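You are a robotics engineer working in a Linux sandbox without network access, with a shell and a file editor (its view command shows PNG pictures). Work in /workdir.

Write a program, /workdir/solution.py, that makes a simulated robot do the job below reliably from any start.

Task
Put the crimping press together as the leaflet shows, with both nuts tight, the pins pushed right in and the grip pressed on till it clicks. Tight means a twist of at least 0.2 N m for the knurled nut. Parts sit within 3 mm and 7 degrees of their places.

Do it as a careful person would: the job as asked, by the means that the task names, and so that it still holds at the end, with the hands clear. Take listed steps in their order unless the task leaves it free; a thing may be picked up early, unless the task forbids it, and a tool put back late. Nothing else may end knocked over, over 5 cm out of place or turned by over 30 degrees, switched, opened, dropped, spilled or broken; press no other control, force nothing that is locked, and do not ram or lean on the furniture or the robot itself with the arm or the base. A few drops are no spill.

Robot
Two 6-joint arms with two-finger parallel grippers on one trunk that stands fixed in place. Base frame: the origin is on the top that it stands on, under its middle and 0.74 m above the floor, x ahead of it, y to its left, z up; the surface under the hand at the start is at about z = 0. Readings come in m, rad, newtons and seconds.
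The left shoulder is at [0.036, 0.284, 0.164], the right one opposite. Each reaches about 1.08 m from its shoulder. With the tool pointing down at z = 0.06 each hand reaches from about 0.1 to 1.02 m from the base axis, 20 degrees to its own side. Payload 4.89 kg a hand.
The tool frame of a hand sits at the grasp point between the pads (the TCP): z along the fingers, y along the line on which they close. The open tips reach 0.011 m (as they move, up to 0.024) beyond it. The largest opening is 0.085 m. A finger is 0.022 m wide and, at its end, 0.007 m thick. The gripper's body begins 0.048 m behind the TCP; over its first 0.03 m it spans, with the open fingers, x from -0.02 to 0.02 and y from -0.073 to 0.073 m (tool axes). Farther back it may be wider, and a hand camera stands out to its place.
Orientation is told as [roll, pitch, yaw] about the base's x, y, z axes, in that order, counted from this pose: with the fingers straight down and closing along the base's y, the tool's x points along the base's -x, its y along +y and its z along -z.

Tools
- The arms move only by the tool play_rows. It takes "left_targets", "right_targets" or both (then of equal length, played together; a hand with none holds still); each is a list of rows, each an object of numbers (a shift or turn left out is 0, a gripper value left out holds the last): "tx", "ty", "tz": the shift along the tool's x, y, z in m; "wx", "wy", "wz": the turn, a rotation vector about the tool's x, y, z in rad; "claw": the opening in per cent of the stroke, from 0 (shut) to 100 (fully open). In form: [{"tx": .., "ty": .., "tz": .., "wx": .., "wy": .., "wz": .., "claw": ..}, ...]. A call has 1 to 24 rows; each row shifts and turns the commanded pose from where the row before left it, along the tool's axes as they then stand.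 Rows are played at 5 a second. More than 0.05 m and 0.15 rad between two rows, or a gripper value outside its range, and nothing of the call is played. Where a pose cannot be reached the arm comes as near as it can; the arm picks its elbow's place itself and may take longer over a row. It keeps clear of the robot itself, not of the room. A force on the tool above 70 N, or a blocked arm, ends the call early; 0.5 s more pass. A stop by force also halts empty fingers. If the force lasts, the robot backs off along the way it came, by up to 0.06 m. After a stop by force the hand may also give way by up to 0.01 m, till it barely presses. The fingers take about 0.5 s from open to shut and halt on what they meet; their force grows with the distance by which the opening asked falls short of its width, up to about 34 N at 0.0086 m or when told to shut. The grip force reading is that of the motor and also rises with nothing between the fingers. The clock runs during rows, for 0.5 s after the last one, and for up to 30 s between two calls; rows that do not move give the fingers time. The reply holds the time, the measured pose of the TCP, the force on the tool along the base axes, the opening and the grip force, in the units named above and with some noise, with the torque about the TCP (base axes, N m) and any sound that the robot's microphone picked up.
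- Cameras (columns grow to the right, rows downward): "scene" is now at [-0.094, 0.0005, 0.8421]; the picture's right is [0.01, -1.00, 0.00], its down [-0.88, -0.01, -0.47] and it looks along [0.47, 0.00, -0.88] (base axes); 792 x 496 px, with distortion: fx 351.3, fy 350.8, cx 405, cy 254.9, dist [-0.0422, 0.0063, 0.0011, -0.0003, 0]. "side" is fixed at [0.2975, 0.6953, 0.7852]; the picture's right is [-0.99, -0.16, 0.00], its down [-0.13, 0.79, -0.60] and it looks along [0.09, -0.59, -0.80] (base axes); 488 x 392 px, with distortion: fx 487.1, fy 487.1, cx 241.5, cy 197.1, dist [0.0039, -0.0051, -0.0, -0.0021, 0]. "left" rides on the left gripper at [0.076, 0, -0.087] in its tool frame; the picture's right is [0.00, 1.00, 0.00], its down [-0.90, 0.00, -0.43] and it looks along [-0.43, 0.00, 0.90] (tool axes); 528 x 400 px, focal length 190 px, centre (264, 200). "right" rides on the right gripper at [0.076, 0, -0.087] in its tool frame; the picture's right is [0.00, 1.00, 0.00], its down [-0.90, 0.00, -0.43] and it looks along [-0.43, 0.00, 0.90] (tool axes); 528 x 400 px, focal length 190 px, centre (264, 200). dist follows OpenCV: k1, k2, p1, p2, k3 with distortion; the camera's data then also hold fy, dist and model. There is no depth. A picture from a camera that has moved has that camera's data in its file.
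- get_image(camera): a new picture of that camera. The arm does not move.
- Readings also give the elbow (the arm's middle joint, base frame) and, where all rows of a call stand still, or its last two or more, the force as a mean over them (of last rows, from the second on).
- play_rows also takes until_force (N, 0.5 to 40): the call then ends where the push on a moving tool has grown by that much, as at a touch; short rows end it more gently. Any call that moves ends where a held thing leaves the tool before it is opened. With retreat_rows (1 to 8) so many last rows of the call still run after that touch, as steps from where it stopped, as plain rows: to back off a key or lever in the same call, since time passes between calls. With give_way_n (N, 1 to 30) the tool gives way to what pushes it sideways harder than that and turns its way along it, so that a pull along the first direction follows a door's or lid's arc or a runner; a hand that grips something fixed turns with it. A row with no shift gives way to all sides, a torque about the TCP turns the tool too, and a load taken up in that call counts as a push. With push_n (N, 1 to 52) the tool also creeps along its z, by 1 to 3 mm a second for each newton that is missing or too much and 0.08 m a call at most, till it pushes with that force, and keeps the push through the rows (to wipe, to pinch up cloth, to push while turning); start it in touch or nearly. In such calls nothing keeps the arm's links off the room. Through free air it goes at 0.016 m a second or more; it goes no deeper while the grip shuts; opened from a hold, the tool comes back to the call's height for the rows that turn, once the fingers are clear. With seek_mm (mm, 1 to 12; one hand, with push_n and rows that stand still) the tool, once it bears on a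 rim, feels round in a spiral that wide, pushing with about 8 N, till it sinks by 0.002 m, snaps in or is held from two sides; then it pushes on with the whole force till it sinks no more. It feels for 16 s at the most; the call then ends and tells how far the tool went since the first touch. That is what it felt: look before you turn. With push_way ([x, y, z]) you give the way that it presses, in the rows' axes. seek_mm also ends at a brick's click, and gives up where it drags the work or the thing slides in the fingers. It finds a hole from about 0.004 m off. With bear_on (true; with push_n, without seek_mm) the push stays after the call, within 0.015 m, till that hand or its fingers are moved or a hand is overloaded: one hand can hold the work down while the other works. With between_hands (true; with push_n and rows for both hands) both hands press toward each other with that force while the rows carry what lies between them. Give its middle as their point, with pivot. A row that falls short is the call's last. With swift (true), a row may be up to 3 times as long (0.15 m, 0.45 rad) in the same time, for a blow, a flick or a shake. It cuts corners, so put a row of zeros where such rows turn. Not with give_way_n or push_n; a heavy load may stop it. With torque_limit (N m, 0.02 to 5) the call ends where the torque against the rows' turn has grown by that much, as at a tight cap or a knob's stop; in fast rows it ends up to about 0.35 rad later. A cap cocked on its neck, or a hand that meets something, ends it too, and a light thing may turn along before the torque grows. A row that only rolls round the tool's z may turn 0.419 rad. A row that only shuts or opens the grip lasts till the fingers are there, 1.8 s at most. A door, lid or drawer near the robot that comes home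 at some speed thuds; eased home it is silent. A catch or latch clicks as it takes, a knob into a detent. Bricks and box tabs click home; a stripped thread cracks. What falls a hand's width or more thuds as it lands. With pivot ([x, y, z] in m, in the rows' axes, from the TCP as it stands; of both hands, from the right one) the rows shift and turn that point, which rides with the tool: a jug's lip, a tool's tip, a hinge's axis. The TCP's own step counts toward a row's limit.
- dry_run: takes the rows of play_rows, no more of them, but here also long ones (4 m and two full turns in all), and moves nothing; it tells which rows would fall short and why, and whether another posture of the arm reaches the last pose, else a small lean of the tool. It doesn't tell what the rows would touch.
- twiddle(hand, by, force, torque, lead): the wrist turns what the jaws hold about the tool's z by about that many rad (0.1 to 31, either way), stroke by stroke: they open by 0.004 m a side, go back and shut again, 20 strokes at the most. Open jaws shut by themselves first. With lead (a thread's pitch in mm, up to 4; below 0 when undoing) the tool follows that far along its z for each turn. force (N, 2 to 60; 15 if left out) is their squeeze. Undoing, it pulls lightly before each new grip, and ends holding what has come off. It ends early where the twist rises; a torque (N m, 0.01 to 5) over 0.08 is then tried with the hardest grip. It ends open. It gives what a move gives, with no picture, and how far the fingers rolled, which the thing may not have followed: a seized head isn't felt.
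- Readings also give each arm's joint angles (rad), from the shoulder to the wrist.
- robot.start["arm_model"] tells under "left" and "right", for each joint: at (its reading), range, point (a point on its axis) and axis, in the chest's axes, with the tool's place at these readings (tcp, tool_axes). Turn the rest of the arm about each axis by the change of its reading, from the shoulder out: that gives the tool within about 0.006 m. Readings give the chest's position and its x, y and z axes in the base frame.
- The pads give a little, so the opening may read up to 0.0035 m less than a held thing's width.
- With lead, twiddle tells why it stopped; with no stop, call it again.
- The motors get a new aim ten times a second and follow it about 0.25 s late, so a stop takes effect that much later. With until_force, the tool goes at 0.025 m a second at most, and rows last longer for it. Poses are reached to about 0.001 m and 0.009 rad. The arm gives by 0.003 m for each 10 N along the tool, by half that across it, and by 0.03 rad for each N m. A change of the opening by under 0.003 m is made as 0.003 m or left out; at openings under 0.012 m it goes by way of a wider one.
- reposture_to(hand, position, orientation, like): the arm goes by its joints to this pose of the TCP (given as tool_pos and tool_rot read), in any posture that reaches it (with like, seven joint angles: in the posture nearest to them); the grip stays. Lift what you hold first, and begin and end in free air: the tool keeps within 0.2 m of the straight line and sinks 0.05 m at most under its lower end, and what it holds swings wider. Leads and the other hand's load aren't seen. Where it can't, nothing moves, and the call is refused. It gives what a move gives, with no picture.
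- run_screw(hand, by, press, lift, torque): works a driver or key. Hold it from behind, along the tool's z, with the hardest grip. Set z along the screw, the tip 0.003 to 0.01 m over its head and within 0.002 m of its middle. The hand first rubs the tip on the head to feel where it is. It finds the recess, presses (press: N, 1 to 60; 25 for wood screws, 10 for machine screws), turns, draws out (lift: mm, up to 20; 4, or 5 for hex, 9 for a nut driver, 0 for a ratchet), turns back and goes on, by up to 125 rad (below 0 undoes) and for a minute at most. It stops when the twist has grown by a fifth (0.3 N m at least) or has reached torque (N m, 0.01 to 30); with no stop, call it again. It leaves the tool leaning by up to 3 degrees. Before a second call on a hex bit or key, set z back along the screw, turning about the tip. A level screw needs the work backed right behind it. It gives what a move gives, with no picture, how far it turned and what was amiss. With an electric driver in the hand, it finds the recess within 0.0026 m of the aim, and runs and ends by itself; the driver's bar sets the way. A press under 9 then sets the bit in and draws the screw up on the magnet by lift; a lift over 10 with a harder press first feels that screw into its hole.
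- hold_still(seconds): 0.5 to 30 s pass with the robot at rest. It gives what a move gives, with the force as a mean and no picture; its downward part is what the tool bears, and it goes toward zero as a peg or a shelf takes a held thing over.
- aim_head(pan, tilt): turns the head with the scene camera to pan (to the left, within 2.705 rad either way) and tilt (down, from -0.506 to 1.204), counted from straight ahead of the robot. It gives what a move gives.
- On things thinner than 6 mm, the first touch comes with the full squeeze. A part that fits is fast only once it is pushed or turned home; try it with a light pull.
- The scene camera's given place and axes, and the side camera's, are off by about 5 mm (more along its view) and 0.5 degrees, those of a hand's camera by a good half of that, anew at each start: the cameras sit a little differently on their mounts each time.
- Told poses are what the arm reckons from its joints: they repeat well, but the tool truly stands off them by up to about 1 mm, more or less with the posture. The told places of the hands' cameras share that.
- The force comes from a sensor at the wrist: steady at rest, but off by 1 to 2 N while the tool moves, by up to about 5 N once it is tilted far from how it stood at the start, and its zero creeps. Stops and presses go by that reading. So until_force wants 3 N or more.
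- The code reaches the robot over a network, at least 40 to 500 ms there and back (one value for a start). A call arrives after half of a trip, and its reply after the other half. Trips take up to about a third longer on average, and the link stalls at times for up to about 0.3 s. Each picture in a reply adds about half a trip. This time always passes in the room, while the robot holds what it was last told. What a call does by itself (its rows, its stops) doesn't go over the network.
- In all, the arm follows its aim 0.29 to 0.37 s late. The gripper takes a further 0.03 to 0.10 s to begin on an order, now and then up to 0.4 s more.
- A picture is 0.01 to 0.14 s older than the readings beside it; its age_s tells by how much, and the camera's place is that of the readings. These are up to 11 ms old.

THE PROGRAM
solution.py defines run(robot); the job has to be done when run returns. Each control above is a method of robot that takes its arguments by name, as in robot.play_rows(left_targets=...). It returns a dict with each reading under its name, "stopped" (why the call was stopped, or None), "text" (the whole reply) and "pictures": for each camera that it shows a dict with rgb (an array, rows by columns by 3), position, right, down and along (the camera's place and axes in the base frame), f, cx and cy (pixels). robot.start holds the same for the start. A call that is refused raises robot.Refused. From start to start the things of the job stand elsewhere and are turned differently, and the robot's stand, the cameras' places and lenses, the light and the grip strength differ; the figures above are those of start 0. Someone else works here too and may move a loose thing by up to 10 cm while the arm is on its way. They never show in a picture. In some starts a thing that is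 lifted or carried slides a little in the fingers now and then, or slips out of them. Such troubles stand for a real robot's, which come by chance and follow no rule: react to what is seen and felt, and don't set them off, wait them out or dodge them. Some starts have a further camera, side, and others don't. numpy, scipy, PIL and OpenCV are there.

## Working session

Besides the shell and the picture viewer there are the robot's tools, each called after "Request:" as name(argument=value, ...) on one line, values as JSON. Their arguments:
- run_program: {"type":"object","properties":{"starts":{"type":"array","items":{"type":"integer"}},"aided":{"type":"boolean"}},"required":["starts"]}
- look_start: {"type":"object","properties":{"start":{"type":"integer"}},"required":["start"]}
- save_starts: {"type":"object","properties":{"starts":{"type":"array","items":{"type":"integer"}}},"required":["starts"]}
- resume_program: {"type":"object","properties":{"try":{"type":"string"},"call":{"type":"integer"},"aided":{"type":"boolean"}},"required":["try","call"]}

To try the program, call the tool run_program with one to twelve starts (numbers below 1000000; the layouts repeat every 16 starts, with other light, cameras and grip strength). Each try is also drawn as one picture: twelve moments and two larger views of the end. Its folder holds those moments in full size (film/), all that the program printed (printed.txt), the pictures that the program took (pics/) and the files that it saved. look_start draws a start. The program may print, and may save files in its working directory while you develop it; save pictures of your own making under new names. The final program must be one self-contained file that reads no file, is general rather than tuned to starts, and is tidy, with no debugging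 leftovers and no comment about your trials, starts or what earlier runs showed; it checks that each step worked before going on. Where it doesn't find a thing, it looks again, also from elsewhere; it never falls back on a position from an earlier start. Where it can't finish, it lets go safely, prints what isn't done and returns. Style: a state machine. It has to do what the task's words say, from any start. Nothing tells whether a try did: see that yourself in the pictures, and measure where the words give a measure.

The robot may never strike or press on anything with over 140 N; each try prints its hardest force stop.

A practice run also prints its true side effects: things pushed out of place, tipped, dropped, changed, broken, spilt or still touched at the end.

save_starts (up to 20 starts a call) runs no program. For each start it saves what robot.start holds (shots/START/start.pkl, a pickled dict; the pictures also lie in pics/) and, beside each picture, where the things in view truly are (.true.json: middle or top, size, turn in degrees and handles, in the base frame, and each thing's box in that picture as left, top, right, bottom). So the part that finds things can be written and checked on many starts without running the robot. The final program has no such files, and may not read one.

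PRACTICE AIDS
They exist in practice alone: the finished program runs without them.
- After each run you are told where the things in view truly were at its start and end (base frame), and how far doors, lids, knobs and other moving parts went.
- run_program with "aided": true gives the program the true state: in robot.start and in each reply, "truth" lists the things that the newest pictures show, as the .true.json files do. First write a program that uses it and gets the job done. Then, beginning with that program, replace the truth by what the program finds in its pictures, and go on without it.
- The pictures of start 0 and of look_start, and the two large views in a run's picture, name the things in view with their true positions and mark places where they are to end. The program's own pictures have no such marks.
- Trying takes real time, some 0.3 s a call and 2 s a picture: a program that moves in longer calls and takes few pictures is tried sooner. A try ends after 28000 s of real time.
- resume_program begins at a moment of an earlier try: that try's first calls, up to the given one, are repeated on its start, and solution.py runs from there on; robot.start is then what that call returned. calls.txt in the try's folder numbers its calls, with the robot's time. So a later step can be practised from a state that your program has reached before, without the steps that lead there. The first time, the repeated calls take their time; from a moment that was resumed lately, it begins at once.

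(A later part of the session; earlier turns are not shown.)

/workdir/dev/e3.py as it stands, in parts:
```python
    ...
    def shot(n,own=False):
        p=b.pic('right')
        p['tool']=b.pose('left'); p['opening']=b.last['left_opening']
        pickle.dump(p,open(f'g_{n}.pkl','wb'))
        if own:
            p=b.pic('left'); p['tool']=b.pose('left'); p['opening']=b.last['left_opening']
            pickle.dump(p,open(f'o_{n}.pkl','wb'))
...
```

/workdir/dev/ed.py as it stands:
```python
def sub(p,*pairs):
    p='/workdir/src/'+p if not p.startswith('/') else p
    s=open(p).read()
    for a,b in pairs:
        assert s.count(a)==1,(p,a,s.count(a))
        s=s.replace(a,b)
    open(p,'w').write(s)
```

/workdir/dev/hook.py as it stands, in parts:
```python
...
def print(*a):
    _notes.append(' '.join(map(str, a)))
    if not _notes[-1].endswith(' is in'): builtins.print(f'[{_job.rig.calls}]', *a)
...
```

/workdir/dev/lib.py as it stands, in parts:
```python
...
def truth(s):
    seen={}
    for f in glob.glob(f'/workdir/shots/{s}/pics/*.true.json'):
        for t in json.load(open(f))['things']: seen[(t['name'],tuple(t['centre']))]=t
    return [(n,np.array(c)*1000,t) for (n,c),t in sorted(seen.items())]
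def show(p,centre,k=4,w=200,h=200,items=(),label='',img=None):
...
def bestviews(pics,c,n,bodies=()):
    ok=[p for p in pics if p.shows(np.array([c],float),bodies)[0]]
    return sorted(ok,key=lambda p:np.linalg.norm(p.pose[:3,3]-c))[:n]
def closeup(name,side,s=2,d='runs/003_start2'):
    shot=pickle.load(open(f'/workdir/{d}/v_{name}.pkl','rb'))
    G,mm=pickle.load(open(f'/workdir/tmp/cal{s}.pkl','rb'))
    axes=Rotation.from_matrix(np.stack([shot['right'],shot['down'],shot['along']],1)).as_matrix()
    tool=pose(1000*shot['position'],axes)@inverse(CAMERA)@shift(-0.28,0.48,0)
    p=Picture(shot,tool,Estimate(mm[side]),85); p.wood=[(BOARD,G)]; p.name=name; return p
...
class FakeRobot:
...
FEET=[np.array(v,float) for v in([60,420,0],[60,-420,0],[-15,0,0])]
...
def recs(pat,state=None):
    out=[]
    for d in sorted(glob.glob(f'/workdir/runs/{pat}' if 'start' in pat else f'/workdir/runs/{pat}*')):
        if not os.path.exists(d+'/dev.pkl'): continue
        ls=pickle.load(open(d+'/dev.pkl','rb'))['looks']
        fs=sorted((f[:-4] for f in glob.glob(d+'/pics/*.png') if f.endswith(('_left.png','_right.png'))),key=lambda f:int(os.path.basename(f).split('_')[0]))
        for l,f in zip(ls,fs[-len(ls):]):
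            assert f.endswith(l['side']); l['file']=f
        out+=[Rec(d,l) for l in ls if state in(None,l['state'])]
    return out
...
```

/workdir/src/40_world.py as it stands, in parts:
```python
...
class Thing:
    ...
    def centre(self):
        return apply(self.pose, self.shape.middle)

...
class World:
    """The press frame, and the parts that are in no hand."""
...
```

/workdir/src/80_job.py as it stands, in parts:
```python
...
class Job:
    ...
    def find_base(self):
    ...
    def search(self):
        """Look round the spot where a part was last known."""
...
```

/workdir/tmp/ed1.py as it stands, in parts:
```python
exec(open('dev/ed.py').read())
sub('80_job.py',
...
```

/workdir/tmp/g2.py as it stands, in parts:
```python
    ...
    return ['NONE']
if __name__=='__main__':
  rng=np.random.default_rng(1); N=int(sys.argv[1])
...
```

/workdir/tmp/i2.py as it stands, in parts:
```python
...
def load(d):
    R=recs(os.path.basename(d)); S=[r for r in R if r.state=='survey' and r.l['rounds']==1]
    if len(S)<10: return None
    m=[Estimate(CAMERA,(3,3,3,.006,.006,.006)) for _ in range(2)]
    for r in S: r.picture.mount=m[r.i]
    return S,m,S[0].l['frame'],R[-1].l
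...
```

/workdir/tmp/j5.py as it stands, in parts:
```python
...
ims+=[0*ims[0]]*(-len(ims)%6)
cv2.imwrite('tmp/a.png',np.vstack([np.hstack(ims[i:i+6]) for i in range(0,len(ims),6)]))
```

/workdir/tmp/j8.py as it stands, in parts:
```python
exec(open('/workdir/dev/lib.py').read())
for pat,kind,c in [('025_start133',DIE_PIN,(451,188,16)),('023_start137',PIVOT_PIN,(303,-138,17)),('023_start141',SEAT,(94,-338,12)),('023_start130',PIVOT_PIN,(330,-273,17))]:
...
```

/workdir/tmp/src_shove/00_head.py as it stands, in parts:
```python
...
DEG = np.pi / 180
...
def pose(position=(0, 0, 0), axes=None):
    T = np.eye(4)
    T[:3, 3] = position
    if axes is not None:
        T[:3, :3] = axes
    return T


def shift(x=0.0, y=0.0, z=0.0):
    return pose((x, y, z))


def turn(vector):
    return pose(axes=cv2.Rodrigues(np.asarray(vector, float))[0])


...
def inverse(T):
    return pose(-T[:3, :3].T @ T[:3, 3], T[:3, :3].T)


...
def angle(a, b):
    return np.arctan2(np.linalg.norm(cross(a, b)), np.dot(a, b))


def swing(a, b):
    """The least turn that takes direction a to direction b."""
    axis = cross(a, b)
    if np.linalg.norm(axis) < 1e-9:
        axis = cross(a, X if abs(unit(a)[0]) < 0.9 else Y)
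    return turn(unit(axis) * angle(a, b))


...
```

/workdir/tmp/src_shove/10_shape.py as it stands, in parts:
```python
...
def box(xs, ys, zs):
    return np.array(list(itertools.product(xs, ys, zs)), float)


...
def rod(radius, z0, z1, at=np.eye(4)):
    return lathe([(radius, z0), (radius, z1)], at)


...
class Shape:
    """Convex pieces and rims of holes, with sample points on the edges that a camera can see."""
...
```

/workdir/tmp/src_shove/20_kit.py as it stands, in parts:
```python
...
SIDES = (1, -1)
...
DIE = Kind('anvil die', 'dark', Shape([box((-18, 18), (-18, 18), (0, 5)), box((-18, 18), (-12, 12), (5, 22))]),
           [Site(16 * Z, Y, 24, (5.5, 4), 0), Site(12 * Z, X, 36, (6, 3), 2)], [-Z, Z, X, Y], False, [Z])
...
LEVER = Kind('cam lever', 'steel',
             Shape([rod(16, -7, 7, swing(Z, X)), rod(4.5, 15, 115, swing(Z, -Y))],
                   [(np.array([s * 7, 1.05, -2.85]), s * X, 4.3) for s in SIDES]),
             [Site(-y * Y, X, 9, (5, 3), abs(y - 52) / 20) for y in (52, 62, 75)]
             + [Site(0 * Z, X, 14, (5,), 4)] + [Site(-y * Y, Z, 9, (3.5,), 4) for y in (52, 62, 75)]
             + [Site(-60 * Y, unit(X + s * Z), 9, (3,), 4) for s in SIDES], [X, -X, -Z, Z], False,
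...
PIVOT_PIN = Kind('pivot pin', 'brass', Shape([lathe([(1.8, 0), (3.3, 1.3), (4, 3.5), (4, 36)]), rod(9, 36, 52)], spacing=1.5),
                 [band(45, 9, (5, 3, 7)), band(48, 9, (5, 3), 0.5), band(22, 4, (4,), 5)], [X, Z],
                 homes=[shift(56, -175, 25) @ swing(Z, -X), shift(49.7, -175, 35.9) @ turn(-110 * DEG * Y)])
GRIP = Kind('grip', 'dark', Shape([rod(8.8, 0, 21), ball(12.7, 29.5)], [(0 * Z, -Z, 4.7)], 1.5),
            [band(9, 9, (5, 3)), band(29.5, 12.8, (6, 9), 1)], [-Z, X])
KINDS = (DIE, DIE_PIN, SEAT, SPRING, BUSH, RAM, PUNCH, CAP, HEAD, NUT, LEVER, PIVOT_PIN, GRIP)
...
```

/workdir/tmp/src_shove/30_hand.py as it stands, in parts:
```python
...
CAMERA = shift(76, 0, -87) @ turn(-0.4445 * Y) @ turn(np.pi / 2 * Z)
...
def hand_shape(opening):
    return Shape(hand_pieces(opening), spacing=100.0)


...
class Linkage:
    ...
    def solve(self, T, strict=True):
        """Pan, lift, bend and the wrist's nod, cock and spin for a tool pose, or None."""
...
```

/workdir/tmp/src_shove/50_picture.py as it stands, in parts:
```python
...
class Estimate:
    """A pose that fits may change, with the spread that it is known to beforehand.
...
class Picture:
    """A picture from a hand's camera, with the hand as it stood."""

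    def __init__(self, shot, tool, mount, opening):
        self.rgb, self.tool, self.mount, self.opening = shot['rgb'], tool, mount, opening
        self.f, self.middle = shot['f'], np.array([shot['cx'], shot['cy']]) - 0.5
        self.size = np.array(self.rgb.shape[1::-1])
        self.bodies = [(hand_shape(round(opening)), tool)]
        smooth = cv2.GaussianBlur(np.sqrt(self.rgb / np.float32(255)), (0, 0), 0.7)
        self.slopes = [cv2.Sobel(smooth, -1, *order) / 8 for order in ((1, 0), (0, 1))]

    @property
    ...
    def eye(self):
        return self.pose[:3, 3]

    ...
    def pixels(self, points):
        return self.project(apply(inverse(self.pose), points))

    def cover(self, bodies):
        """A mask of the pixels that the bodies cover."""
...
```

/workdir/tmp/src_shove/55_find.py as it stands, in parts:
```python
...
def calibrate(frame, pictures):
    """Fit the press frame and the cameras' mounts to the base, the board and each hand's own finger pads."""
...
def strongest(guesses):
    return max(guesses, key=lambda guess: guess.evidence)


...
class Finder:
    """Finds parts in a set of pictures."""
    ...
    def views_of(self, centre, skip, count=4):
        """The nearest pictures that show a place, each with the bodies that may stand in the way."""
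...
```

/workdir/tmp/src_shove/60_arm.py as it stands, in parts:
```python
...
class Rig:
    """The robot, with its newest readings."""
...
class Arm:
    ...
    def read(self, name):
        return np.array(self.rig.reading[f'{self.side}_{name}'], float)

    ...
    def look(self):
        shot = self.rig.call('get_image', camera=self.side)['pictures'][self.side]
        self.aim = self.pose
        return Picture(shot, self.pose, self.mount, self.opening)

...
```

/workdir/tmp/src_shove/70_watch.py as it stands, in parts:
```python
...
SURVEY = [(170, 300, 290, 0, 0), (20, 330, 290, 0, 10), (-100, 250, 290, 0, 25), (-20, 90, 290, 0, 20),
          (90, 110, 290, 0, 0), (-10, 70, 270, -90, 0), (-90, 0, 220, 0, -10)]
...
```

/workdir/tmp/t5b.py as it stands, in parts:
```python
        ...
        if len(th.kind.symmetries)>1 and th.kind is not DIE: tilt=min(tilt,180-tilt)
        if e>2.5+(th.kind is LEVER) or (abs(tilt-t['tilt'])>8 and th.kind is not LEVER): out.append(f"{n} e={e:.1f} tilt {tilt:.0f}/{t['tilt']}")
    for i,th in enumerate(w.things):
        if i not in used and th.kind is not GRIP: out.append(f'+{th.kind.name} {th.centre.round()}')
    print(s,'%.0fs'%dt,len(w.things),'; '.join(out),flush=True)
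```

```bash
cd /workdir && cat > tmp/t9.py <<'EOF'
"""t9.py run_dir...: replay the first survey from a run's saved pictures; print finder errors."""
exec(open('dev/lib.py').read())
def shot_of(f):
    j=json.load(open(f[:-4]+'.json')); d={k:(np.array(v) if isinstance(v,list) else v) for k,v in j.items()}
    d['rgb']=cv2.imread(f)[:,:,::-1].copy(); return d
def tool_of(shot):
    axes=Rotation.from_matrix(np.stack([shot['right'],shot['down'],shot['along']],1)).as_matrix()
    return pose(1000*shot['position'],axes)@inverse(CAMERA)@shift(-0.28,0.48,0)
def run_pics(d):
    fs=sorted(glob.glob(d+'/pics/*.png'),key=lambda f:int(os.path.basename(f).split('_')[0]))
    return [f for f in fs if not os.path.basename(f).startswith('000') and f.endswith(('left.png','right.png'))]
def first_survey(d):
    F=find_base(shot_of(d+'/pics/000_scene.png'))
    mounts={k:Estimate(CAMERA,(3,3,3,.006,.006,.006)) for k in('left','right')}
    want=[(F@pose((x,s*y,z)))[:2,3] for s in SIDES for x,y,z,_,_ in SURVEY]; pics=[]
    for f in run_pics(d)[:14]:
        sh=shot_of(f)
        if min(np.linalg.norm(1000*sh['position'][:2]-w) for w in want)>6: break
        p=Picture(sh,tool_of(sh),mounts['left' if 'left' in os.path.basename(f) else 'right'],85.); p.name=os.path.basename(f)[:-4]; pics.append(p)
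    c=f'/workdir/tmp/cal_{os.path.basename(d)}.pkl'
    if not os.path.exists(c): G=calibrate(F,pics); pickle.dump((G,{k:v.pose for k,v in mounts.items()}),open(c,'wb'))
    G,mm=pickle.load(open(c,'rb'))
    for k in mounts: mounts[k].pose=mm[k]
    return G,pics
def report(s,w):
    out=[]; used=set()
    for n,c,t in truth(s%16):
        cand=[(np.linalg.norm(th.centre-c),i) for i,th in enumerate(w.things) if th.kind.name==n]
        if not cand or min(cand)[0]>12: out.append(f'MISSED {n} {c.round()}'); continue
        e,i=min(cand); th=w.things[i]; used.add(i); tilt=angle(th.pose[:3,2],Z)/DEG
        if len(th.kind.symmetries)>1 and th.kind is not DIE: tilt=min(tilt,180-tilt)
        if e>3.5+(th.kind is LEVER) or (abs(tilt-t['tilt'])>8 and th.kind not in (LEVER,PIVOT_PIN)): out.append(f"{n} e={e:.1f} tilt {tilt:.0f}/{t['tilt']}")
    for i,th in enumerate(w.things):
        if i not in used and th.kind is not GRIP: out.append(f'+{th.kind.name} {th.centre.round()}')
    return '; '.join(out)
if __name__=='__main__':
  for d in sys.argv[1:]:
    s=int(d.split('start')[1]); G,pics=first_survey(d); t=time.time()
    w=World(G,FEET); f=Finder(w,pics); f.search(KINDS); dt=time.time()-t
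    print(os.path.basename(d),s%16,len(pics),'%.0fs'%dt,len(w.things),report(s,w),flush=True)
EOF
export OMP_NUM_THREADS=1; (python3 tmp/t9.py runs/027_start203 > tmp/o1.txt 2>&1 &); python3 tmp/t9.py runs/027_start207; sleep 3; cat tmp/o1.txt; ls runs | cut -c1-3 | uniq -c
```

```text
027_start207 15 14 28s 17 MISSED anvil die [223.   5.  20.]; +anvil die [ -61. -315.   11.]
027_start203 11 14 31s 17 MISSED anvil die [211. 272.  20.]; +anvil die [ -52. -613.   15.]
      1 002
      1 003
      1 004
      4 005
     12 006
      2 007
      1 008
      1 009
      1 010
      1 011
      1 012
      1 013
      6 014
      1 015
      1 016
      6 017
      6 018
      6 019
     12 020
     12 021
     12 022
     12 023
      8 024
      6 025
      1 026
     12 027
```

```bash
cd /workdir && export OMP_NUM_THREADS=1; (python3 tmp/t9.py runs/027_start20[0124568-9] runs/027_start21* runs/021_* runs/020_* runs/022_* runs/023_* runs/024_* runs/025_* runs/018_* runs/019_* > tmp/o_base.txt 2>&1 &)
cat > tmp/t10.py <<'EOF'
__name__='x'
exec(open('tmp/t9.py').read())
rows=[]
for d in sys.argv[1:]:
    s=int(d.split('start')[1]); G,pics=first_survey(d)
    w=World(G,FEET); f=Finder(w,pics)
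    log=[]
    def assign(kinds,places,orig=f.assign):
        if DIE in kinds:
            for pl in places:
                print(strongest(pl).centre.round(),[(g.kind.name[:5],round(g.evidence),round(g.share,2)) for g in pl]); log.append(pl)
        orig(kinds,places)
    f.assign=assign; f.search(KINDS)
    print(report(s,w))
    for pl in log:
        g=[g for g in pl if g.kind is DIE][0]
        ims=[]
        for p in f.views_of(g.centre+3*Z,[])[0][:3]: ims+= [show(p,g.centre,3,130,130,label=p.name),show(p,g.centre,3,130,130,[(DIE.shape,g.pose)],label=str(g.centre.round()[:2]))]
        while len(ims)<6: ims.append(ims[0]*0)
        rows.append(np.hstack(ims))
n=(len(rows)+1)//2
while len(rows)<2*n: rows.append(rows[0]*0)
cv2.imwrite('tmp/a.png',np.hstack([np.vstack(rows[:n]),np.vstack(rows[n:])]))
EOF
python3 tmp/t10.py runs/027_start203 runs/027_start207
```

```text
[308.  73.  15.] [('anvil', -126, np.float64(-0.12)), ('sprin', 436, np.float64(0.76)), ('thrus', 234, np.float64(0.35)), ('grip', 101, np.float64(0.22))]
[412. 163.  15.] [('anvil', -56, np.float64(-0.06)), ('sprin', 395, np.float64(0.75)), ('thrus', 226, np.float64(0.37)), ('grip', 40, np.float64(0.09))]
[ 264. -394.   24.] [('anvil', -34, np.float64(-0.04)), ('sprin', 230, np.float64(0.6)), ('thrus', 300, np.float64(0.66)), ('grip', 51, np.float64(0.16))]
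[ 322. -383.   21.] [('anvil', 234, np.float64(0.25)), ('sprin', 182, np.float64(0.43)), ('thrus', 238, np.float64(0.41)), ('grip', 465, np.float64(1.16))]
[211. 272.  19.] [('anvil', 311, np.float64(0.39)), ('sprin', 69, np.float64(0.22)), ('thrus', 47, np.float64(0.12)), ('grip', 96, np.float64(0.3))]
[ -52. -613.   15.] [('anvil', 80, np.float64(0.74)), ('sprin', 39, np.float64(0.25)), ('thrus', 65, np.float64(0.44)), ('grip', 61, np.float64(0.62))]
MISSED anvil die [211. 272.  20.]; +anvil die [ -52. -613.   15.]Traceback (most recent call last):
  File "/workdir/tmp/t10.py", line 19, in <module>
    while len(ims)<6: ims.append(ims[0]*0)
                                 ~~~^^^
IndexError: list index out of range
```

View /workdir/tmp/a.png

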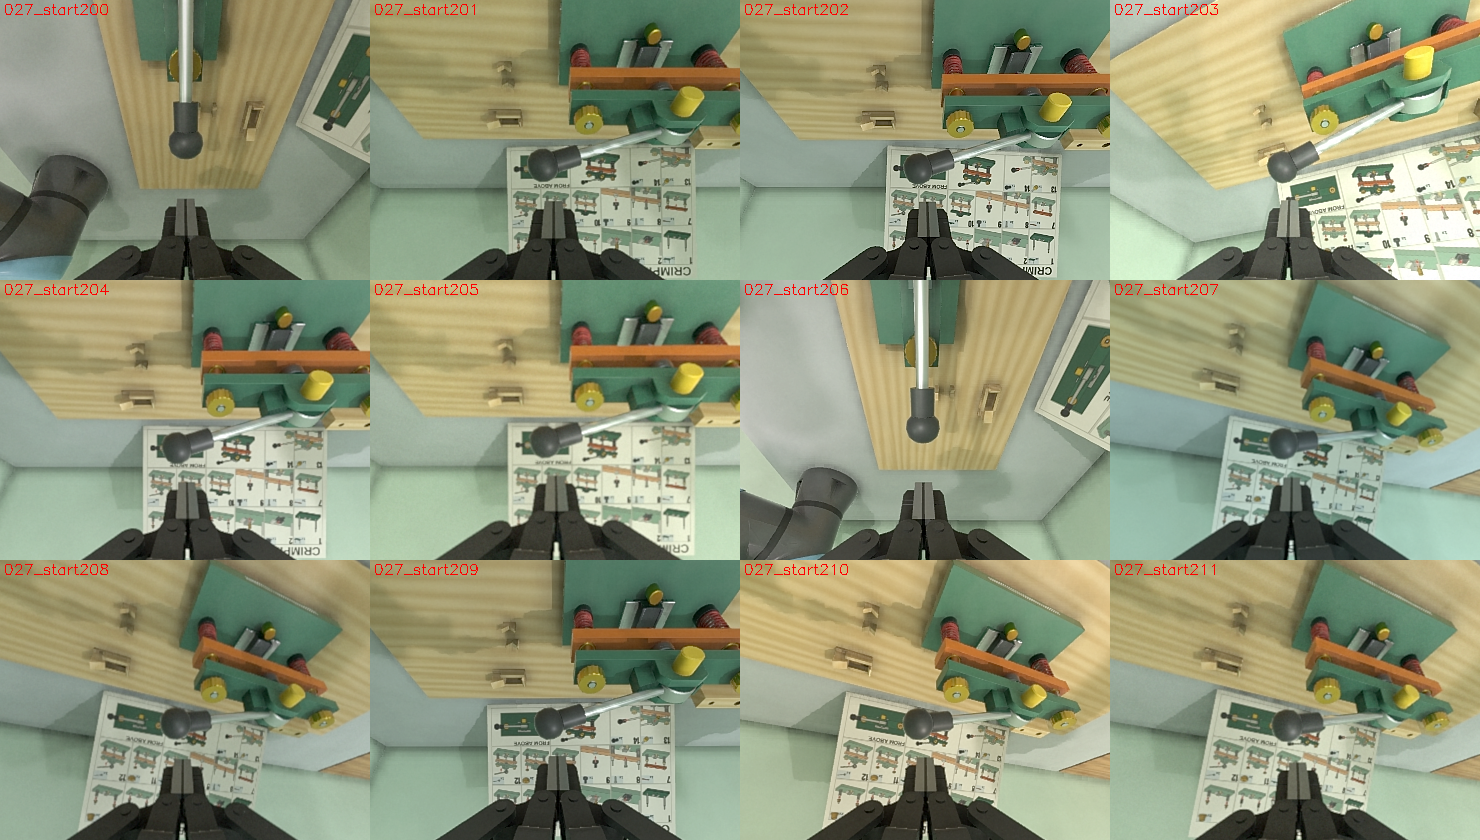

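```bash
cd /workdir && export OMP_NUM_THREADS=1; python3 - <<'EOF'
s=open('tmp/t10.py').read()
s=s.replace("for p in f.views_of(g.centre+3*Z,[])[0][:3]:","for p in bestviews(pics,g.centre,3):").replace("ims.append(ims[0]*0)","ims.append(np.zeros((130,130,3),np.uint8))").replace("round(g.share,2)","round(float(g.share),2)")
open('tmp/t10.py','w').write(s)
EOF
python3 tmp/t10.py runs/027_start203 runs/027_start207 | tail -9; sed -n 110,237p src/50_picture.py; cat src/30_hand.py | sed -n 40,133p
```

```text
[211. 272.  19.] [('anvil', 311, 0.39), ('sprin', 69, 0.22), ('thrus', 47, 0.12), ('grip', 96, 0.3)]
[ -52. -613.   15.] [('anvil', 80, 0.74), ('sprin', 39, 0.25), ('thrus', 65, 0.44), ('grip', 61, 0.62)]
MISSED anvil die [211. 272.  20.]; +anvil die [ -52. -613.   15.]
[ 101. -256.   15.] [('anvil', 3, 0.01), ('sprin', 156, 0.59), ('thrus', 162, 0.5), ('grip', 97, 0.42)]
[225. 212.  14.] [('anvil', -40, -0.03), ('sprin', 628, 0.83), ('thrus', 365, 0.4), ('grip', 132, 0.21)]
[483. 298.  14.] [('anvil', 22, 0.05), ('sprin', 167, 0.57), ('thrus', 93, 0.31), ('grip', 66, 0.29)]
[ 344. -306.   21.] [('anvil', 286, 0.32), ('sprin', 218, 0.46), ('thrus', 249, 0.36), ('grip', 520, 1.19)]
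[ -61. -315.   11.] [('anvil', 118, 0.5), ('sprin', 54, 0.43), ('thrus', 64, 0.41), ('grip', 98, 1.04)]
MISSED anvil die [223.   5.  20.]; +anvil die [ -61. -315.   11.]
        return mask

    def shows(self, points, bodies):
        """Which points lie in the picture and behind neither the hand nor the bodies."""
        inside = (abs(self.pixels(points) - self.size / 2) < self.size / 2 - 3).all(1)
        return inside & in_sight(points, self.pose[:3, 3], self.bodies + list(bodies))

    def steepness(self, pixels, normals):
        """How strongly the picture changes across the normals."""
        across = sum(sample(slope, pixels) * np.float32(normals[..., k, None]) for k, slope in enumerate(self.slopes))
        return np.sqrt(np.einsum('...k,...k', across, across))


class Sighting:
    """The edges that a shape should show in a picture, in the pose carrier @ estimate.pose @ offset.

    The bodies may hide it; with None, not even the hand does.
    """

    def __init__(self, picture, shape, estimate, bodies=(), carrier=np.eye(4), offset=np.eye(4), weight=1.0):
        self.picture, self.shape, self.estimate = picture, shape, estimate
        self.bodies, self.carrier, self.offset, self.weight = bodies, carrier, offset, weight

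    @property
    def pose(self):
        return self.carrier @ self.estimate.pose @ self.offset

    def edges(self):
        """Edge points in the camera's frame, their pixels, outward normals and lengths there, and which are outline."""
        picture, T = self.picture, self.pose
        seen = inverse(picture.pose) @ T
        points, tangents, lengths, outline = self.shape.contour(inverse(seen)[:3, 3])
        if self.bodies is not None and len(points):
            shown = picture.shows(apply(T, points), self.bodies)
            points, tangents, lengths, outline = (values[shown] for values in (points, tangents, lengths, outline))
        local = apply(seen, points)
        pixels = picture.project(local)
        along = picture.project(apply(seen, points + 0.01 * tangents)) - pixels
        stretch = np.linalg.norm(along, axis=1) + 1e-9
        normals = along[:, ::-1] * (-1, 1) / stretch[:, None]
        return local, pixels, normals, np.minimum(lengths * stretch / 0.01, 4), outline

    def support(self, shifts, colour=None, every=1):
        """For each shift of the shape, rough evidence for it in the picture."""
        local, _, normals, lengths, outline = (values[::every] for values in self.edges())
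        if len(local) < 3:
            return np.zeros(len(shifts))
        picture = self.picture
        pixels = picture.project(local + (shifts @ (inverse(picture.pose) @ self.carrier)[:3, :3].T)[:, None])
        steep, aside = picture.steepness(pixels, normals), picture.steepness(pixels, normals[:, ::-1] * (-1, 1))
        evidence = np.tanh((steep - 0.8 * aside) / (0.025 if colour == 'steel' else 0.04)) - 0.35
        if colour not in (None, 'steel'):
            inside, outside = (sample(picture.cues[colour], pixels + side * normals) for side in (-1.6, 1.6))
            evidence += 0.4 * outline * (inside - outside) + 0.2 * (inside - 0.7)
        return evidence @ lengths

    def nearest_edges(self, pixels, normals, reach):
        """Offsets along the normals to the picture's nearest edges, and how clear these are, from 0 to 1."""
        steps = np.linspace(-reach, reach, 13 if reach < 4 else 25)
        steep = self.picture.steepness(pixels[:, None] + steps[:, None] * normals[:, None], normals[:, None])
        before, here, after = steep[:, :-2], steep[:, 1:-1], steep[:, 2:]
        merit = np.where((here >= before) & (here > after), np.sqrt(here) * np.exp(-(steps[1:-1] / reach) ** 2), 0)
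        peak = steps[1:-1][merit.argmax(1)]
        around = pixels + (peak + np.c_[[-0.7, 0, 0.7]])[..., None] * normals
        low, top, high = self.picture.steepness(around, normals)
        top_aside = self.picture.steepness(around[1], normals[:, ::-1] * (-1, 1))
        offsets = peak + 0.7 * np.clip(0.5 * (low - high) / np.minimum(low - 2 * top + high, -1e-9), -0.7, 0.7)
        return offsets, (merit.max(1) > 0) * np.tanh(np.maximum(top - 0.7 * top_aside - 0.002, 0) / 0.018)

    def agreement(self, colour=None):
        """The evidence for the shape just where it is, from its edges and its colour; and the length of its edges."""
        _, pixels, normals, lengths, outline = self.edges()
        if len(pixels) < 3:
            return 0.0, 0.0
        offsets, clear = self.nearest_edges(pixels, normals, 2.5)
        evidence = (clear * np.exp(-(offsets / 1.1) ** 2) - np.where(outline, 0.35, 0.3)) @ lengths
        if colour not in (None, 'steel'):
            covered = self.picture.cover([(self.shape, self.pose)])
            x, y, w, h = cv2.boundingRect(covered)
            area = np.s_[y:y + h, x:x + w]
            filled = ((self.picture.cues[colour][area] - 0.35) * covered[area] * self.picture.past_hand[area]).sum()
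            evidence += filled * distance(self.picture.pose, self.pose) / 1500
        return evidence, lengths.sum()

    def matches(self, reach):
        """Offsets to the picture's nearest edges, their weights, and how they answer to the estimate and the mount."""
        local, pixels, normals, lengths, _ = self.edges()
        if len(local) < 3:
            return None
        picture = self.picture
        offsets, clear = self.nearest_edges(pixels, normals, reach)
        pull = np.c_[normals, -(normals * local[:, :2]).sum(1) / local[:, 2]] * (picture.f / local[:, 2:])
        answers = []
        for frame in (inverse(picture.pose) @ self.carrier @ self.estimate.about,
                      inverse(picture.mount.pose) @ picture.mount.about):
            answers.append(np.c_[pull @ frame[:3, :3], cross(local - frame[:3, 3], pull) @ frame[:3, :3]])
        return offsets, self.weight * lengths * clear ** 2 / 4, answers[0], -answers[1]


def adjust(sightings, estimates, reaches=(4, 3, 2, 2)):
    """Change the estimates so that the edges of the sightings meet those in the pictures."""
    stiffness = np.concatenate([np.array(e.spread, float) ** -2 for e in estimates])
    for reach in reaches:
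        rows = [np.zeros((0, 2 + len(stiffness)))]
        for sighting in sightings:
            found = sighting.matches(reach)
            if found:
                offsets, weights, by_pose, by_mount = found
                rows.append(np.column_stack([offsets, weights] + [
                    by_pose * (e is sighting.estimate) + by_mount * (e is sighting.picture.mount) for e in estimates]))
        offsets, weights, J = np.split(np.vstack(rows), (1, 2), axis=1)
        moved, step = np.concatenate([e.moved for e in estimates]), np.zeros(len(stiffness))
        for tolerance in np.array([1, 0.6, 0.4, 0.3, 0.25]) * reach:
            w = weights / (1 + ((offsets - J @ step[:, None]) / tolerance) ** 2) / 0.5 ** 2
            step = np.linalg.solve(J.T @ (J * w) + np.diag(stiffness), (J * w).T @ offsets[:, 0] - stiffness * moved)
        for estimate, part in zip(estimates, step.reshape(-1, 6)):
            estimate.change(part)


def lattice(step, *spans):
    """Shifts along x, y and z, each up to its span either way."""
    return np.stack(np.meshgrid(*[step * np.arange(-(s // step), s // step + 1) for s in spans]), -1).reshape(-1, 3)


def agreement(sightings, colour=None):
    """The summed evidence of the sightings, and its share of the length of their edges."""
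    evidence, length = np.sum([s.agreement(colour) for s in sightings] + [(0, 30)], 0)
    return evidence, evidence / length

WRIST = Shape([rod(42, -260, -90), box((-68, 100), (-24, 24), (-122, -76))], spacing=100.0)


@functools.lru_cache(None)
def hand_balls(opening):
    """The hand as rows of x, y, z, radius; the rough parts behind the fingers get some slack."""
    points = np.vstack([skin_of(corners, 4.0 if corners[:, 2].min() > -35 else 7.0) for corners in hand_pieces(opening)])
    return np.vstack([np.c_[points, np.where(points[:, 2] < tip_reach(opening) - 39, 1.5, 0.0)], HAND_BALLS])


def balls_along(capsules, step=35.0):
    ends = np.array([[(*a, r), (*b, r)] for a, b, r in capsules])
    counts = (np.linalg.norm(ends[:, 1] - ends[:, 0], axis=1) / step).astype(int) + 1
    return np.vstack([a + np.outer(np.arange(n + 1) / n, b - a) for (a, b), n in zip(ends, counts)])


def gap_between(a, b):
    return (cdist(a[:, :3], b[:, :3]) - a[:, 3:] - b[:, 3]).min()


class Linkage:
    """Kinematics of one arm, elbow up, from the robot's own description of it."""

    def __init__(self, model, chest):
        points = chest + 1000 * np.array(model['point'])
        self.foot = points[0] * (1, 1, 0)
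        self.height = points[1][2]
        self.upper, self.fore, self.wrist, self.flange = 425.0, 392.0, 100.0, 242.0
        self.offset = 134.0 * np.sign(-self.foot[1])
        self.ranges = np.array(model['range'])
        self.spin_sign = -np.sign(np.array(model['tool_axes'])[2] @ model['axis'][-1])

    def frame(self, pan):
        return np.array([np.cos(pan), np.sin(pan), 0]), np.array([-np.sin(pan), np.cos(pan), 0])

    def solve(self, T, strict=True):
        """Pan, lift, bend and the wrist's nod, cock and spin for a tool pose, or None."""
        centre = T[:3, 3] - self.flange * T[:3, 2] - self.foot
        if np.hypot(*centre[:2]) < abs(self.offset) + 15:
            return None
        pan = heading(centre) - np.arcsin(self.offset / np.hypot(*centre[:2]))
        ahead, across = self.frame(pan)
        cock = np.arcsin(T[:3, 2] @ across)
        if abs(cock) > 1.2:
            return None
        link = unit(cross(T[:3, 2], across))
        first = centre - self.wrist * link
        out, up = first @ ahead, first[2] - self.height
        cosine = (out ** 2 + up ** 2 - self.upper ** 2 - self.fore ** 2) / (2 * self.upper * self.fore)
        bend = np.arccos(np.clip(cosine, -1, 1))
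        lift = np.arctan2(out, up) - np.arctan2(self.fore * np.sin(bend), self.upper + self.fore * np.cos(bend))
        nod = np.arctan2(link[2], link @ ahead)
        spin = np.arctan2(-T[:3, 1] @ link, -T[:3, 0] @ link)
        joints = np.array([pan, lift, 0, bend, lift + bend + nod, np.pi / 2, spin])
        inside = (joints > self.ranges[:, 0] + 0.05) & (joints < self.ranges[:, 1] - 0.05)
        if strict and not (bend > 0.3 and inside[[0, 1, 3, 4, 6]].all()):
            return None
        return np.array([pan, lift, bend, nod, cock, spin])

    def axes(self, pan, nod, cock, spin):
        return (turn(pan * Z) @ turn(-nod * Y) @ turn(cock * X) @ hanging(spin))[:3, :3]

    def links(self, T, posture):
        """Balls that fill the shoulder and upper arm, the forearm, and the wrist."""
        pan, lift, bend, nod = posture[:4]
        ahead, across = self.frame(pan)
        inward = across * np.sign(self.offset)
        shoulder = self.foot + self.height * Z
        elbow = shoulder + self.upper * (np.sin(lift) * ahead + np.cos(lift) * Z)
        first = elbow + self.fore * (np.sin(lift + bend) * ahead + np.cos(lift + bend) * Z)
        centre = T[:3, 3] - self.flange * T[:3, 2]
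        link = np.cos(nod) * ahead + np.sin(nod) * Z
        root = [(self.foot + 20 * Z, self.foot + 60 * Z, 68), (self.foot + 60 * Z, shoulder + 20 * Z, 60),
                (shoulder + 38 * inward, shoulder + 158 * inward, 60), (shoulder + 138 * inward, elbow + 138 * inward, 50)]
        fore = [(elbow + 27 * inward, elbow + 147 * inward, 56), (elbow + 7 * inward, first + 7 * inward, 40)]
        wrist = [(first - 13 * inward, first + 127 * inward, 40), (centre - 120 * link, centre, 40),
                 (centre - 20 * T[:3, 2], centre + 100 * T[:3, 2], 40)]
        return balls_along(root), balls_along(fore), balls_along(wrist)

    def sweep(self, A, B):
        """Tool poses from A to B, swung round the arm's foot, or None if either is out of reach."""
        a, b = self.solve(A, strict=False), self.solve(B)
        if a is None or b is None:
            return None
        ends = [np.r_[heading(T[:3, 3] - self.foot), np.hypot(*(T[:3, 3] - self.foot)[:2]), T[2, 3], q[[0, 3, 4, 5]]]
                for T, q in ((A, a), (B, b))]
        poses = []
        for way, out, z, *wrist in np.linspace(*ends, 41):
            poses.append(pose(self.foot + (out * np.cos(way), out * np.sin(way), z), self.axes(*wrist)))
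        need = max(max(distance(p, q) / 46, np.linalg.norm(turn_of(inverse(p) @ q)) / 0.14) for p, q in zip(poses, poses[1:]))
        count = int(40 * need) + 1
        return [pose(self.foot + (out * np.cos(way), out * np.sin(way), z), self.axes(*wrist))
                for way, out, z, *wrist in np.linspace(*ends, count + 1)[1:]]
```

View /workdir/tmp/a.png

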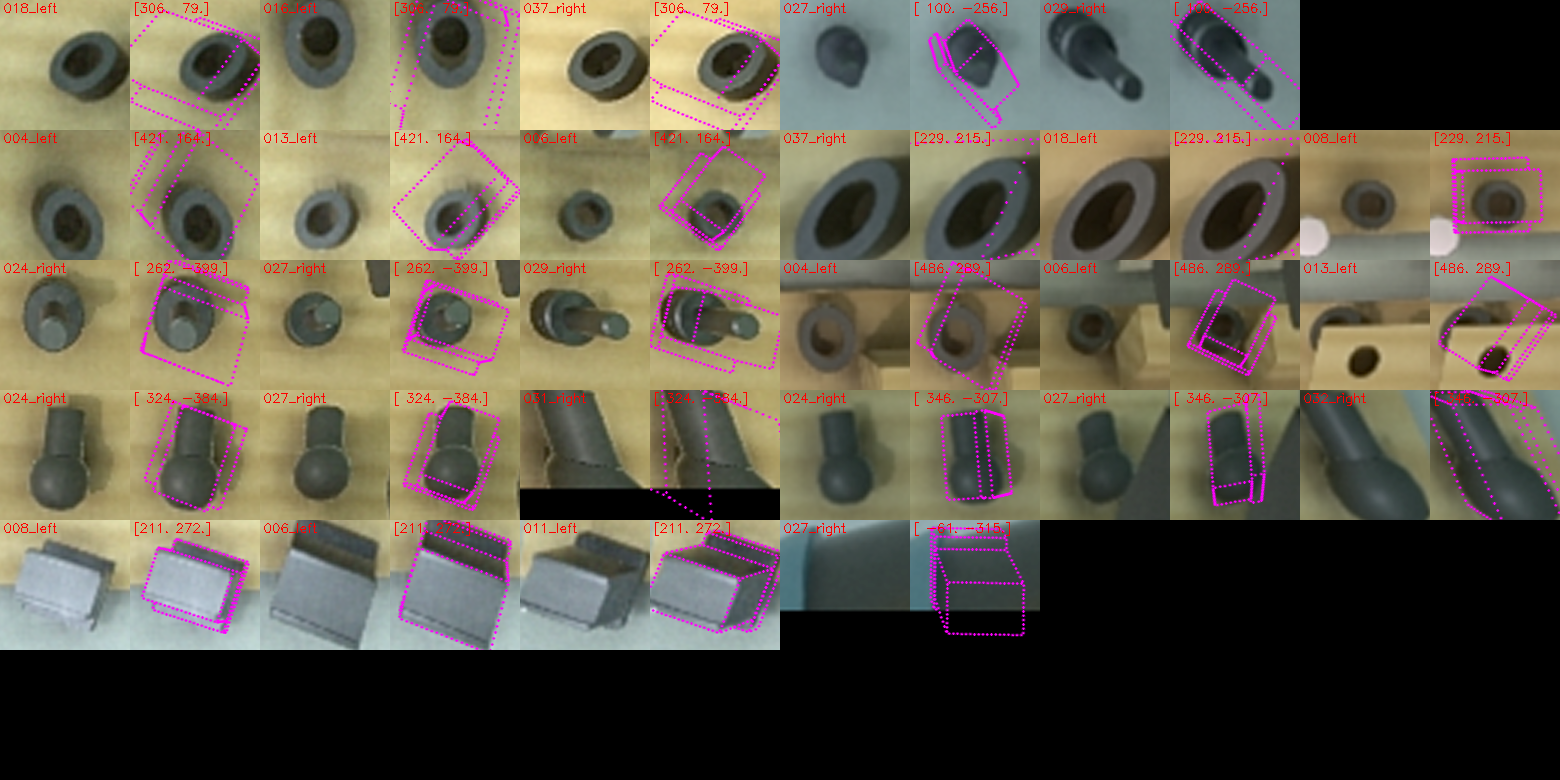

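```bash
cd /workdir && cp -r src tmp/src_v7 && export OMP_NUM_THREADS=1 && sed -n 1,40p src/30_hand.py && sed -n 1,75p src/10_shape.py && grep -n "\.bodies\b" src/*.py | grep -v "world.bodies\|self.bodies(" ; cat tmp/o_base.txt
```

```text
# ---------------------------------------------------------------- the robot's own shape

STROKE = 85.2
CAMERA = shift(76, 0, -87) @ turn(-0.4445 * Y) @ turn(np.pi / 2 * Z)
POLE_BALLS = np.linspace((-15, 0, 0, 45), (-60, 0, 850, 45), 26)
HAND_BALLS = np.array([(79, 0, -97, 22), (55, 0, -110, 12), (-42, 0, -101, 28), (0, 0, -105, 42), (0, 0, -140, 42)], float)
ROUGH_HAND = np.vstack([HAND_BALLS, [(0, y, z, r) for s in SIDES for y, z, r in ((s * 35, -65, 35), (s * 45, -10, 22))]])


def tip_reach(opening):
    """How far the finger tips lie beyond the TCP."""
    return np.sqrt(57.15 ** 2 - (opening / 2 - 6) ** 2) - 32.9


def pad(opening, side):
    tip = tip_reach(opening)
    return box((-11, 11), side * (opening / 2 + np.array([0.2, 6.8])), (tip - 37.5, tip))


@functools.lru_cache(None)
def hand_pieces(opening):
    y, tip = opening / 2, tip_reach(opening)
    knuckle = (60 + 8 * np.sqrt(opening / STROKE), -63 - 0.3 * opening)
    outlines = [(9.5, [(y + 6, tip - 7), (y + 12, tip - 7), (y + 13.5, tip - 40), (y + 6, tip - 40)]),
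                (14, [(y + 2, tip - 38), (y + 13, tip - 38), (y + 29, tip - 45), (y + 22, tip - 53), (y + 2, tip - 48)]),
                (12, [(y + 29, tip - 45), (y + 19, tip - 50), (knuckle[0] - 14, knuckle[1] - 4), knuckle]),
                (19.5, [(y + 2, tip - 46), (y + 13, tip - 50), (20, -82), (7, -80)])]
    pieces = [slab([(-22, -48), (22, -48), (41, -70), (38, -95), (-38, -95), (-41, -70)], 0, (-18, 18))]
    for s in SIDES:
        pieces += [pad(opening, s)] + [slab([(s * a, b) for a, b in outline], 0, (-half, half)) for half, outline in outlines]
    return pieces


@functools.lru_cache(None)
def hand_shape(opening):
    return Shape(hand_pieces(opening), spacing=100.0)




# ---------------------------------------------------------------- shapes

def box(xs, ys, zs):
    return np.array(list(itertools.product(xs, ys, zs)), float)


def lathe(profile, at=np.eye(4), sides=28):
    """Corners of a convex solid of revolution about z, from (radius, z) pairs."""
    a = np.arange(sides) * 2 * np.pi / sides
    return apply(at, [(1.003 * r * np.cos(t), 1.003 * r * np.sin(t), z) for r, z in profile for t in a])


def rod(radius, z0, z1, at=np.eye(4)):
    return lathe([(radius, z0), (radius, z1)], at)


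def slab(outline, axis, ends):
    """Corners of a convex outline drawn out along one axis."""
    return np.array([np.insert(np.array(p, float), axis, e) for p in outline for e in ends])


class Shape:
    """Convex pieces and rims of holes, with sample points on the edges that a camera can see."""

    def __init__(self, pieces, rims=(), spacing=2.0):
        self.pieces = pieces
        self.corners = np.vstack(pieces)
        self.middle = (self.corners.min(0) + self.corners.max(0)) / 2
        self.radius = np.linalg.norm(self.corners - self.middle, axis=1).max()
        self.bounds = np.array([(corners.min(0), corners.max(0)) for corners in pieces])
        self.planes = []
        samples = []
        for corners in pieces:
            hull = ConvexHull(corners)
            self.planes.append(np.unique(hull.equations.round(4), axis=0))
            normals = hull.equations[:, :3]
            for i, j in zip(*np.nonzero(hull.neighbors > np.arange(len(normals))[:, None])):
                n1, n2 = normals[i], normals[hull.neighbors[i, j]]
                if n1 @ n2 > 0.9999:
                    continue
                a, b = corners[np.delete(hull.simplices[i], j)]
                length = np.linalg.norm(b - a)
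                count = max(1, round(length / spacing))
                samples += [(*(a + (b - a) * (k + 0.5) / count), *(b - a) / length, *n1, *n2,
                             n1 @ n2 < 0.95, length / count) for k in range(count)]
        for centre, normal, radius in rims:
            frame = pose(centre) @ swing(Z, normal)
            count = max(16, round(2 * np.pi * radius / spacing))
            for a in np.arange(count) * 2 * np.pi / count:
                out = frame[:3, :2] @ (np.cos(a), np.sin(a))
                samples.append((*(centre + radius * out), *cross(normal, out), *normal, *normal,
                                True, 2 * np.pi * radius / count))
        table = np.array(samples, float)
        self.points, self.tangents, self.n1, self.n2 = (table[:, k:k + 3] for k in (0, 3, 6, 9))
        self.sharp, self.lengths = table[:, 12] > 0, table[:, 13]

    def hides(self, points, eye, grow=-0.3):
        """Which points lie behind the shape as seen from the eye (all in the shape's frame)."""
        hidden = np.zeros(len(points), bool)
        low, high = np.minimum(points.min(0, initial=np.inf), eye), np.maximum(points.max(0, initial=-np.inf), eye)
        for k in np.nonzero(((self.bounds[:, 0] - grow < high) & (self.bounds[:, 1] + grow > low)).all(1))[0]:
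            planes = self.planes[k]
            start = planes[:, :3] @ points.T + (planes[:, 3:] - grow)
            end = planes[:, :3] @ eye + planes[:, 3] - grow
            rise, facing = start / -(abs(end[:, None]) + 1e-9), end > 0
            hidden |= -rise[~facing].min(0, initial=0) < rise[facing].min(0, initial=np.inf)
        return hidden

    def contour(self, eye):
        """Points, tangents and lengths of the visible edges, and which of them are outline."""
        sight = eye - self.points
        sight /= np.linalg.norm(sight, axis=1)[:, None]
        f1, f2 = (sight * self.n1).sum(1), (sight * self.n2).sum(1)
src/50_picture.py:69:        self.bodies = [(hand_shape(round(opening)), tool)]
src/50_picture.py:90:        return 1 - self.cover(self.bodies)
src/50_picture.py:115:        return inside & in_sight(points, self.pose[:3, 3], self.bodies + list(bodies))
src/50_picture.py:131:        self.bodies, self.carrier, self.offset, self.weight = bodies, carrier, offset, weight
src/50_picture.py:142:        if self.bodies is not None and len(points):
src/50_picture.py:143:            shown = picture.shows(apply(T, points), self.bodies)
027_start200 8 14 28s 17 
027_start201 9 14 30s 17 
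027_start202 10 14 32s 17 anvil die e=3.7 tilt 11/22
```

```bash
cd /workdir && export OMP_NUM_THREADS=1 && python3 - <<'EOF'
exec(open('dev/ed.py').read())
sub('30_hand.py',("""box((-68, 100), (-24, 24), (-122, -76))], spacing=100.0)
""","""box((-68, 100), (-24, 24), (-122, -76))], spacing=100.0)
FOOT = Shape([rod(68, 0, 30), rod(60, 30, 230)], spacing=100.0)
UPPER_ARM = Shape([rod(62, 0, 205, swing(Z, Y)), rod(52, 0, 425, shift(y=138))], spacing=100.0)
"""),
("""    def sweep(self, A, B):""","""    def root(self, T):
        \"\"\"The foot and the upper arm at a tool pose, as bodies that may stand in a camera's way.\"\"\"
        bodies, posture = [(FOOT, pose(self.foot))], self.solve(T, strict=False)
        if posture is not None:
            shoulder = pose(self.foot + self.height * Z) @ turn(posture[0] * Z) @ turn(posture[1] * Y)
            bodies.append((UPPER_ARM, shoulder @ turn((self.offset < 0) * np.pi * Z)))
        return bodies

    def sweep(self, A, B):"""))
sub('50_picture.py',('''with the hand as it stood."""

    def __init__(self, shot, tool, mount, opening):''','''with the hand and further bodies of the robot as they stood."""

    def __init__(self, shot, tool, mount, opening, robot=()):'''),
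("self.bodies = [(hand_shape(round(opening)), tool)]","self.bodies = [(hand_shape(round(opening)), tool), *robot]"))
sub('60_arm.py',("        return Picture(shot, self.pose, self.mount, self.opening)",
"        roots = [body for arm in self.rig.arms for body in arm.linkage.root(arm.pose)]\n        return Picture(shot, self.pose, self.mount, self.opening, roots)"))
s=open('tmp/t9.py').read()
s=s.replace("def first_survey(d):","ARMS=Rig(FakeRobot(8)).arms\ndef roots(side,T): return [b for a in ARMS for b in a.linkage.root(T if a.side==side else a.parking)]\ndef first_survey(d):")
s=s.replace("p=Picture(sh,tool_of(sh),mounts['left' if 'left' in os.path.basename(f) else 'right'],85.)","side='left' if 'left' in os.path.basename(f) else 'right'; p=Picture(sh,tool_of(sh),mounts[side],85.,roots(side,tool_of(sh)))")
open('tmp/t9.py','w').write(s)
EOF
cat > tmp/t11.py <<'EOF'
__name__='x'
exec(open('tmp/t9.py').read())
G,pics=first_survey(sys.argv[1]); ims=[]
for p in pics:
    m=p.cover(p.bodies[1:])
    if m.sum()<300: continue
    im=(255*(p.rgb[:,:,::-1]/255.)**0.7).astype(np.uint8).copy()
    cv2.drawContours(im,cv2.findContours(m,cv2.RETR_LIST,cv2.CHAIN_APPROX_NONE)[0],-1,(255,0,255),1); cv2.putText(im,p.name,(3,14),0,0.5,(0,0,255),1); ims.append(im)
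ims=ims[:6]
while len(ims)%3: ims.append(ims[0]*0)
cv2.imwrite('tmp/a.png',np.vstack([np.hstack(ims[k:k+3]) for k in range(0,len(ims),3)]))
EOF
python3 tmp/t11.py runs/027_start207
```

```text
(no output)
```

View /workdir/tmp/a.png

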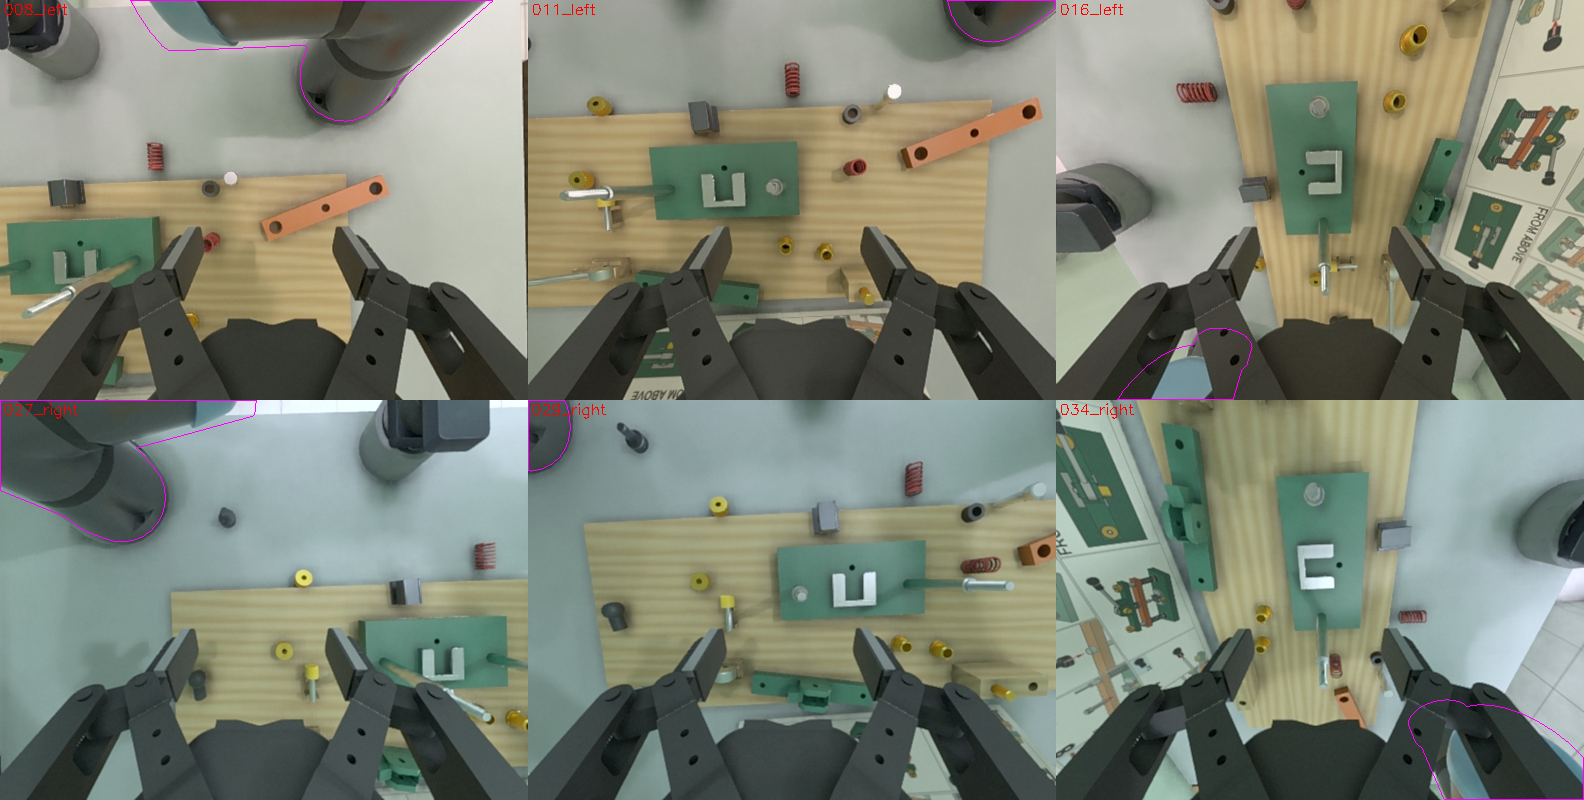

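```bash
cd /workdir && export OMP_NUM_THREADS=1 && cat > tmp/t12.py <<'EOF'
__name__='x'
exec(open('tmp/t9.py').read())
POLE=Shape([rod(50,0,130,shift(-5,0,0)),box((-60,30),(-35,35),(130,850))],spacing=100.)
ims=[]
for d in sys.argv[1:]:
  G,pics=first_survey(d)
  for p in pics:
    m=p.cover([(POLE,np.eye(4))])
    if m.sum()<1500: continue
    im=(255*(p.rgb[:,:,::-1]/255.)**0.6).astype(np.uint8).copy()
    cv2.drawContours(im,cv2.findContours(m,cv2.RETR_LIST,cv2.CHAIN_APPROX_NONE)[0],-1,(255,0,255),1)
    c=p.pixels(np.array([[0,0,60.]]))[0].astype(int); x=int(np.clip(c[0]-130,0,528-260)); y=int(np.clip(c[1]-110,0,400-220))
    im=im[y:y+220,x:x+260].copy(); cv2.putText(im,p.name,(3,14),0,0.5,(0,0,255),1); ims.append(im)
ims=ims[:10]
while len(ims)%5: ims.append(ims[0]*0)
cv2.imwrite('tmp/a.png',np.vstack([np.hstack(ims[k:k+5]) for k in range(0,len(ims),5)]))
EOF
python3 tmp/t12.py runs/027_start207 runs/027_start203; cat tmp/o_base.txt
```

```text
027_start200 8 14 28s 17 
027_start201 9 14 30s 17 
027_start202 10 14 32s 17 anvil die e=3.7 tilt 11/22
027_start204 12 14 23s 17 
027_start205 13 14 35s 17 
```

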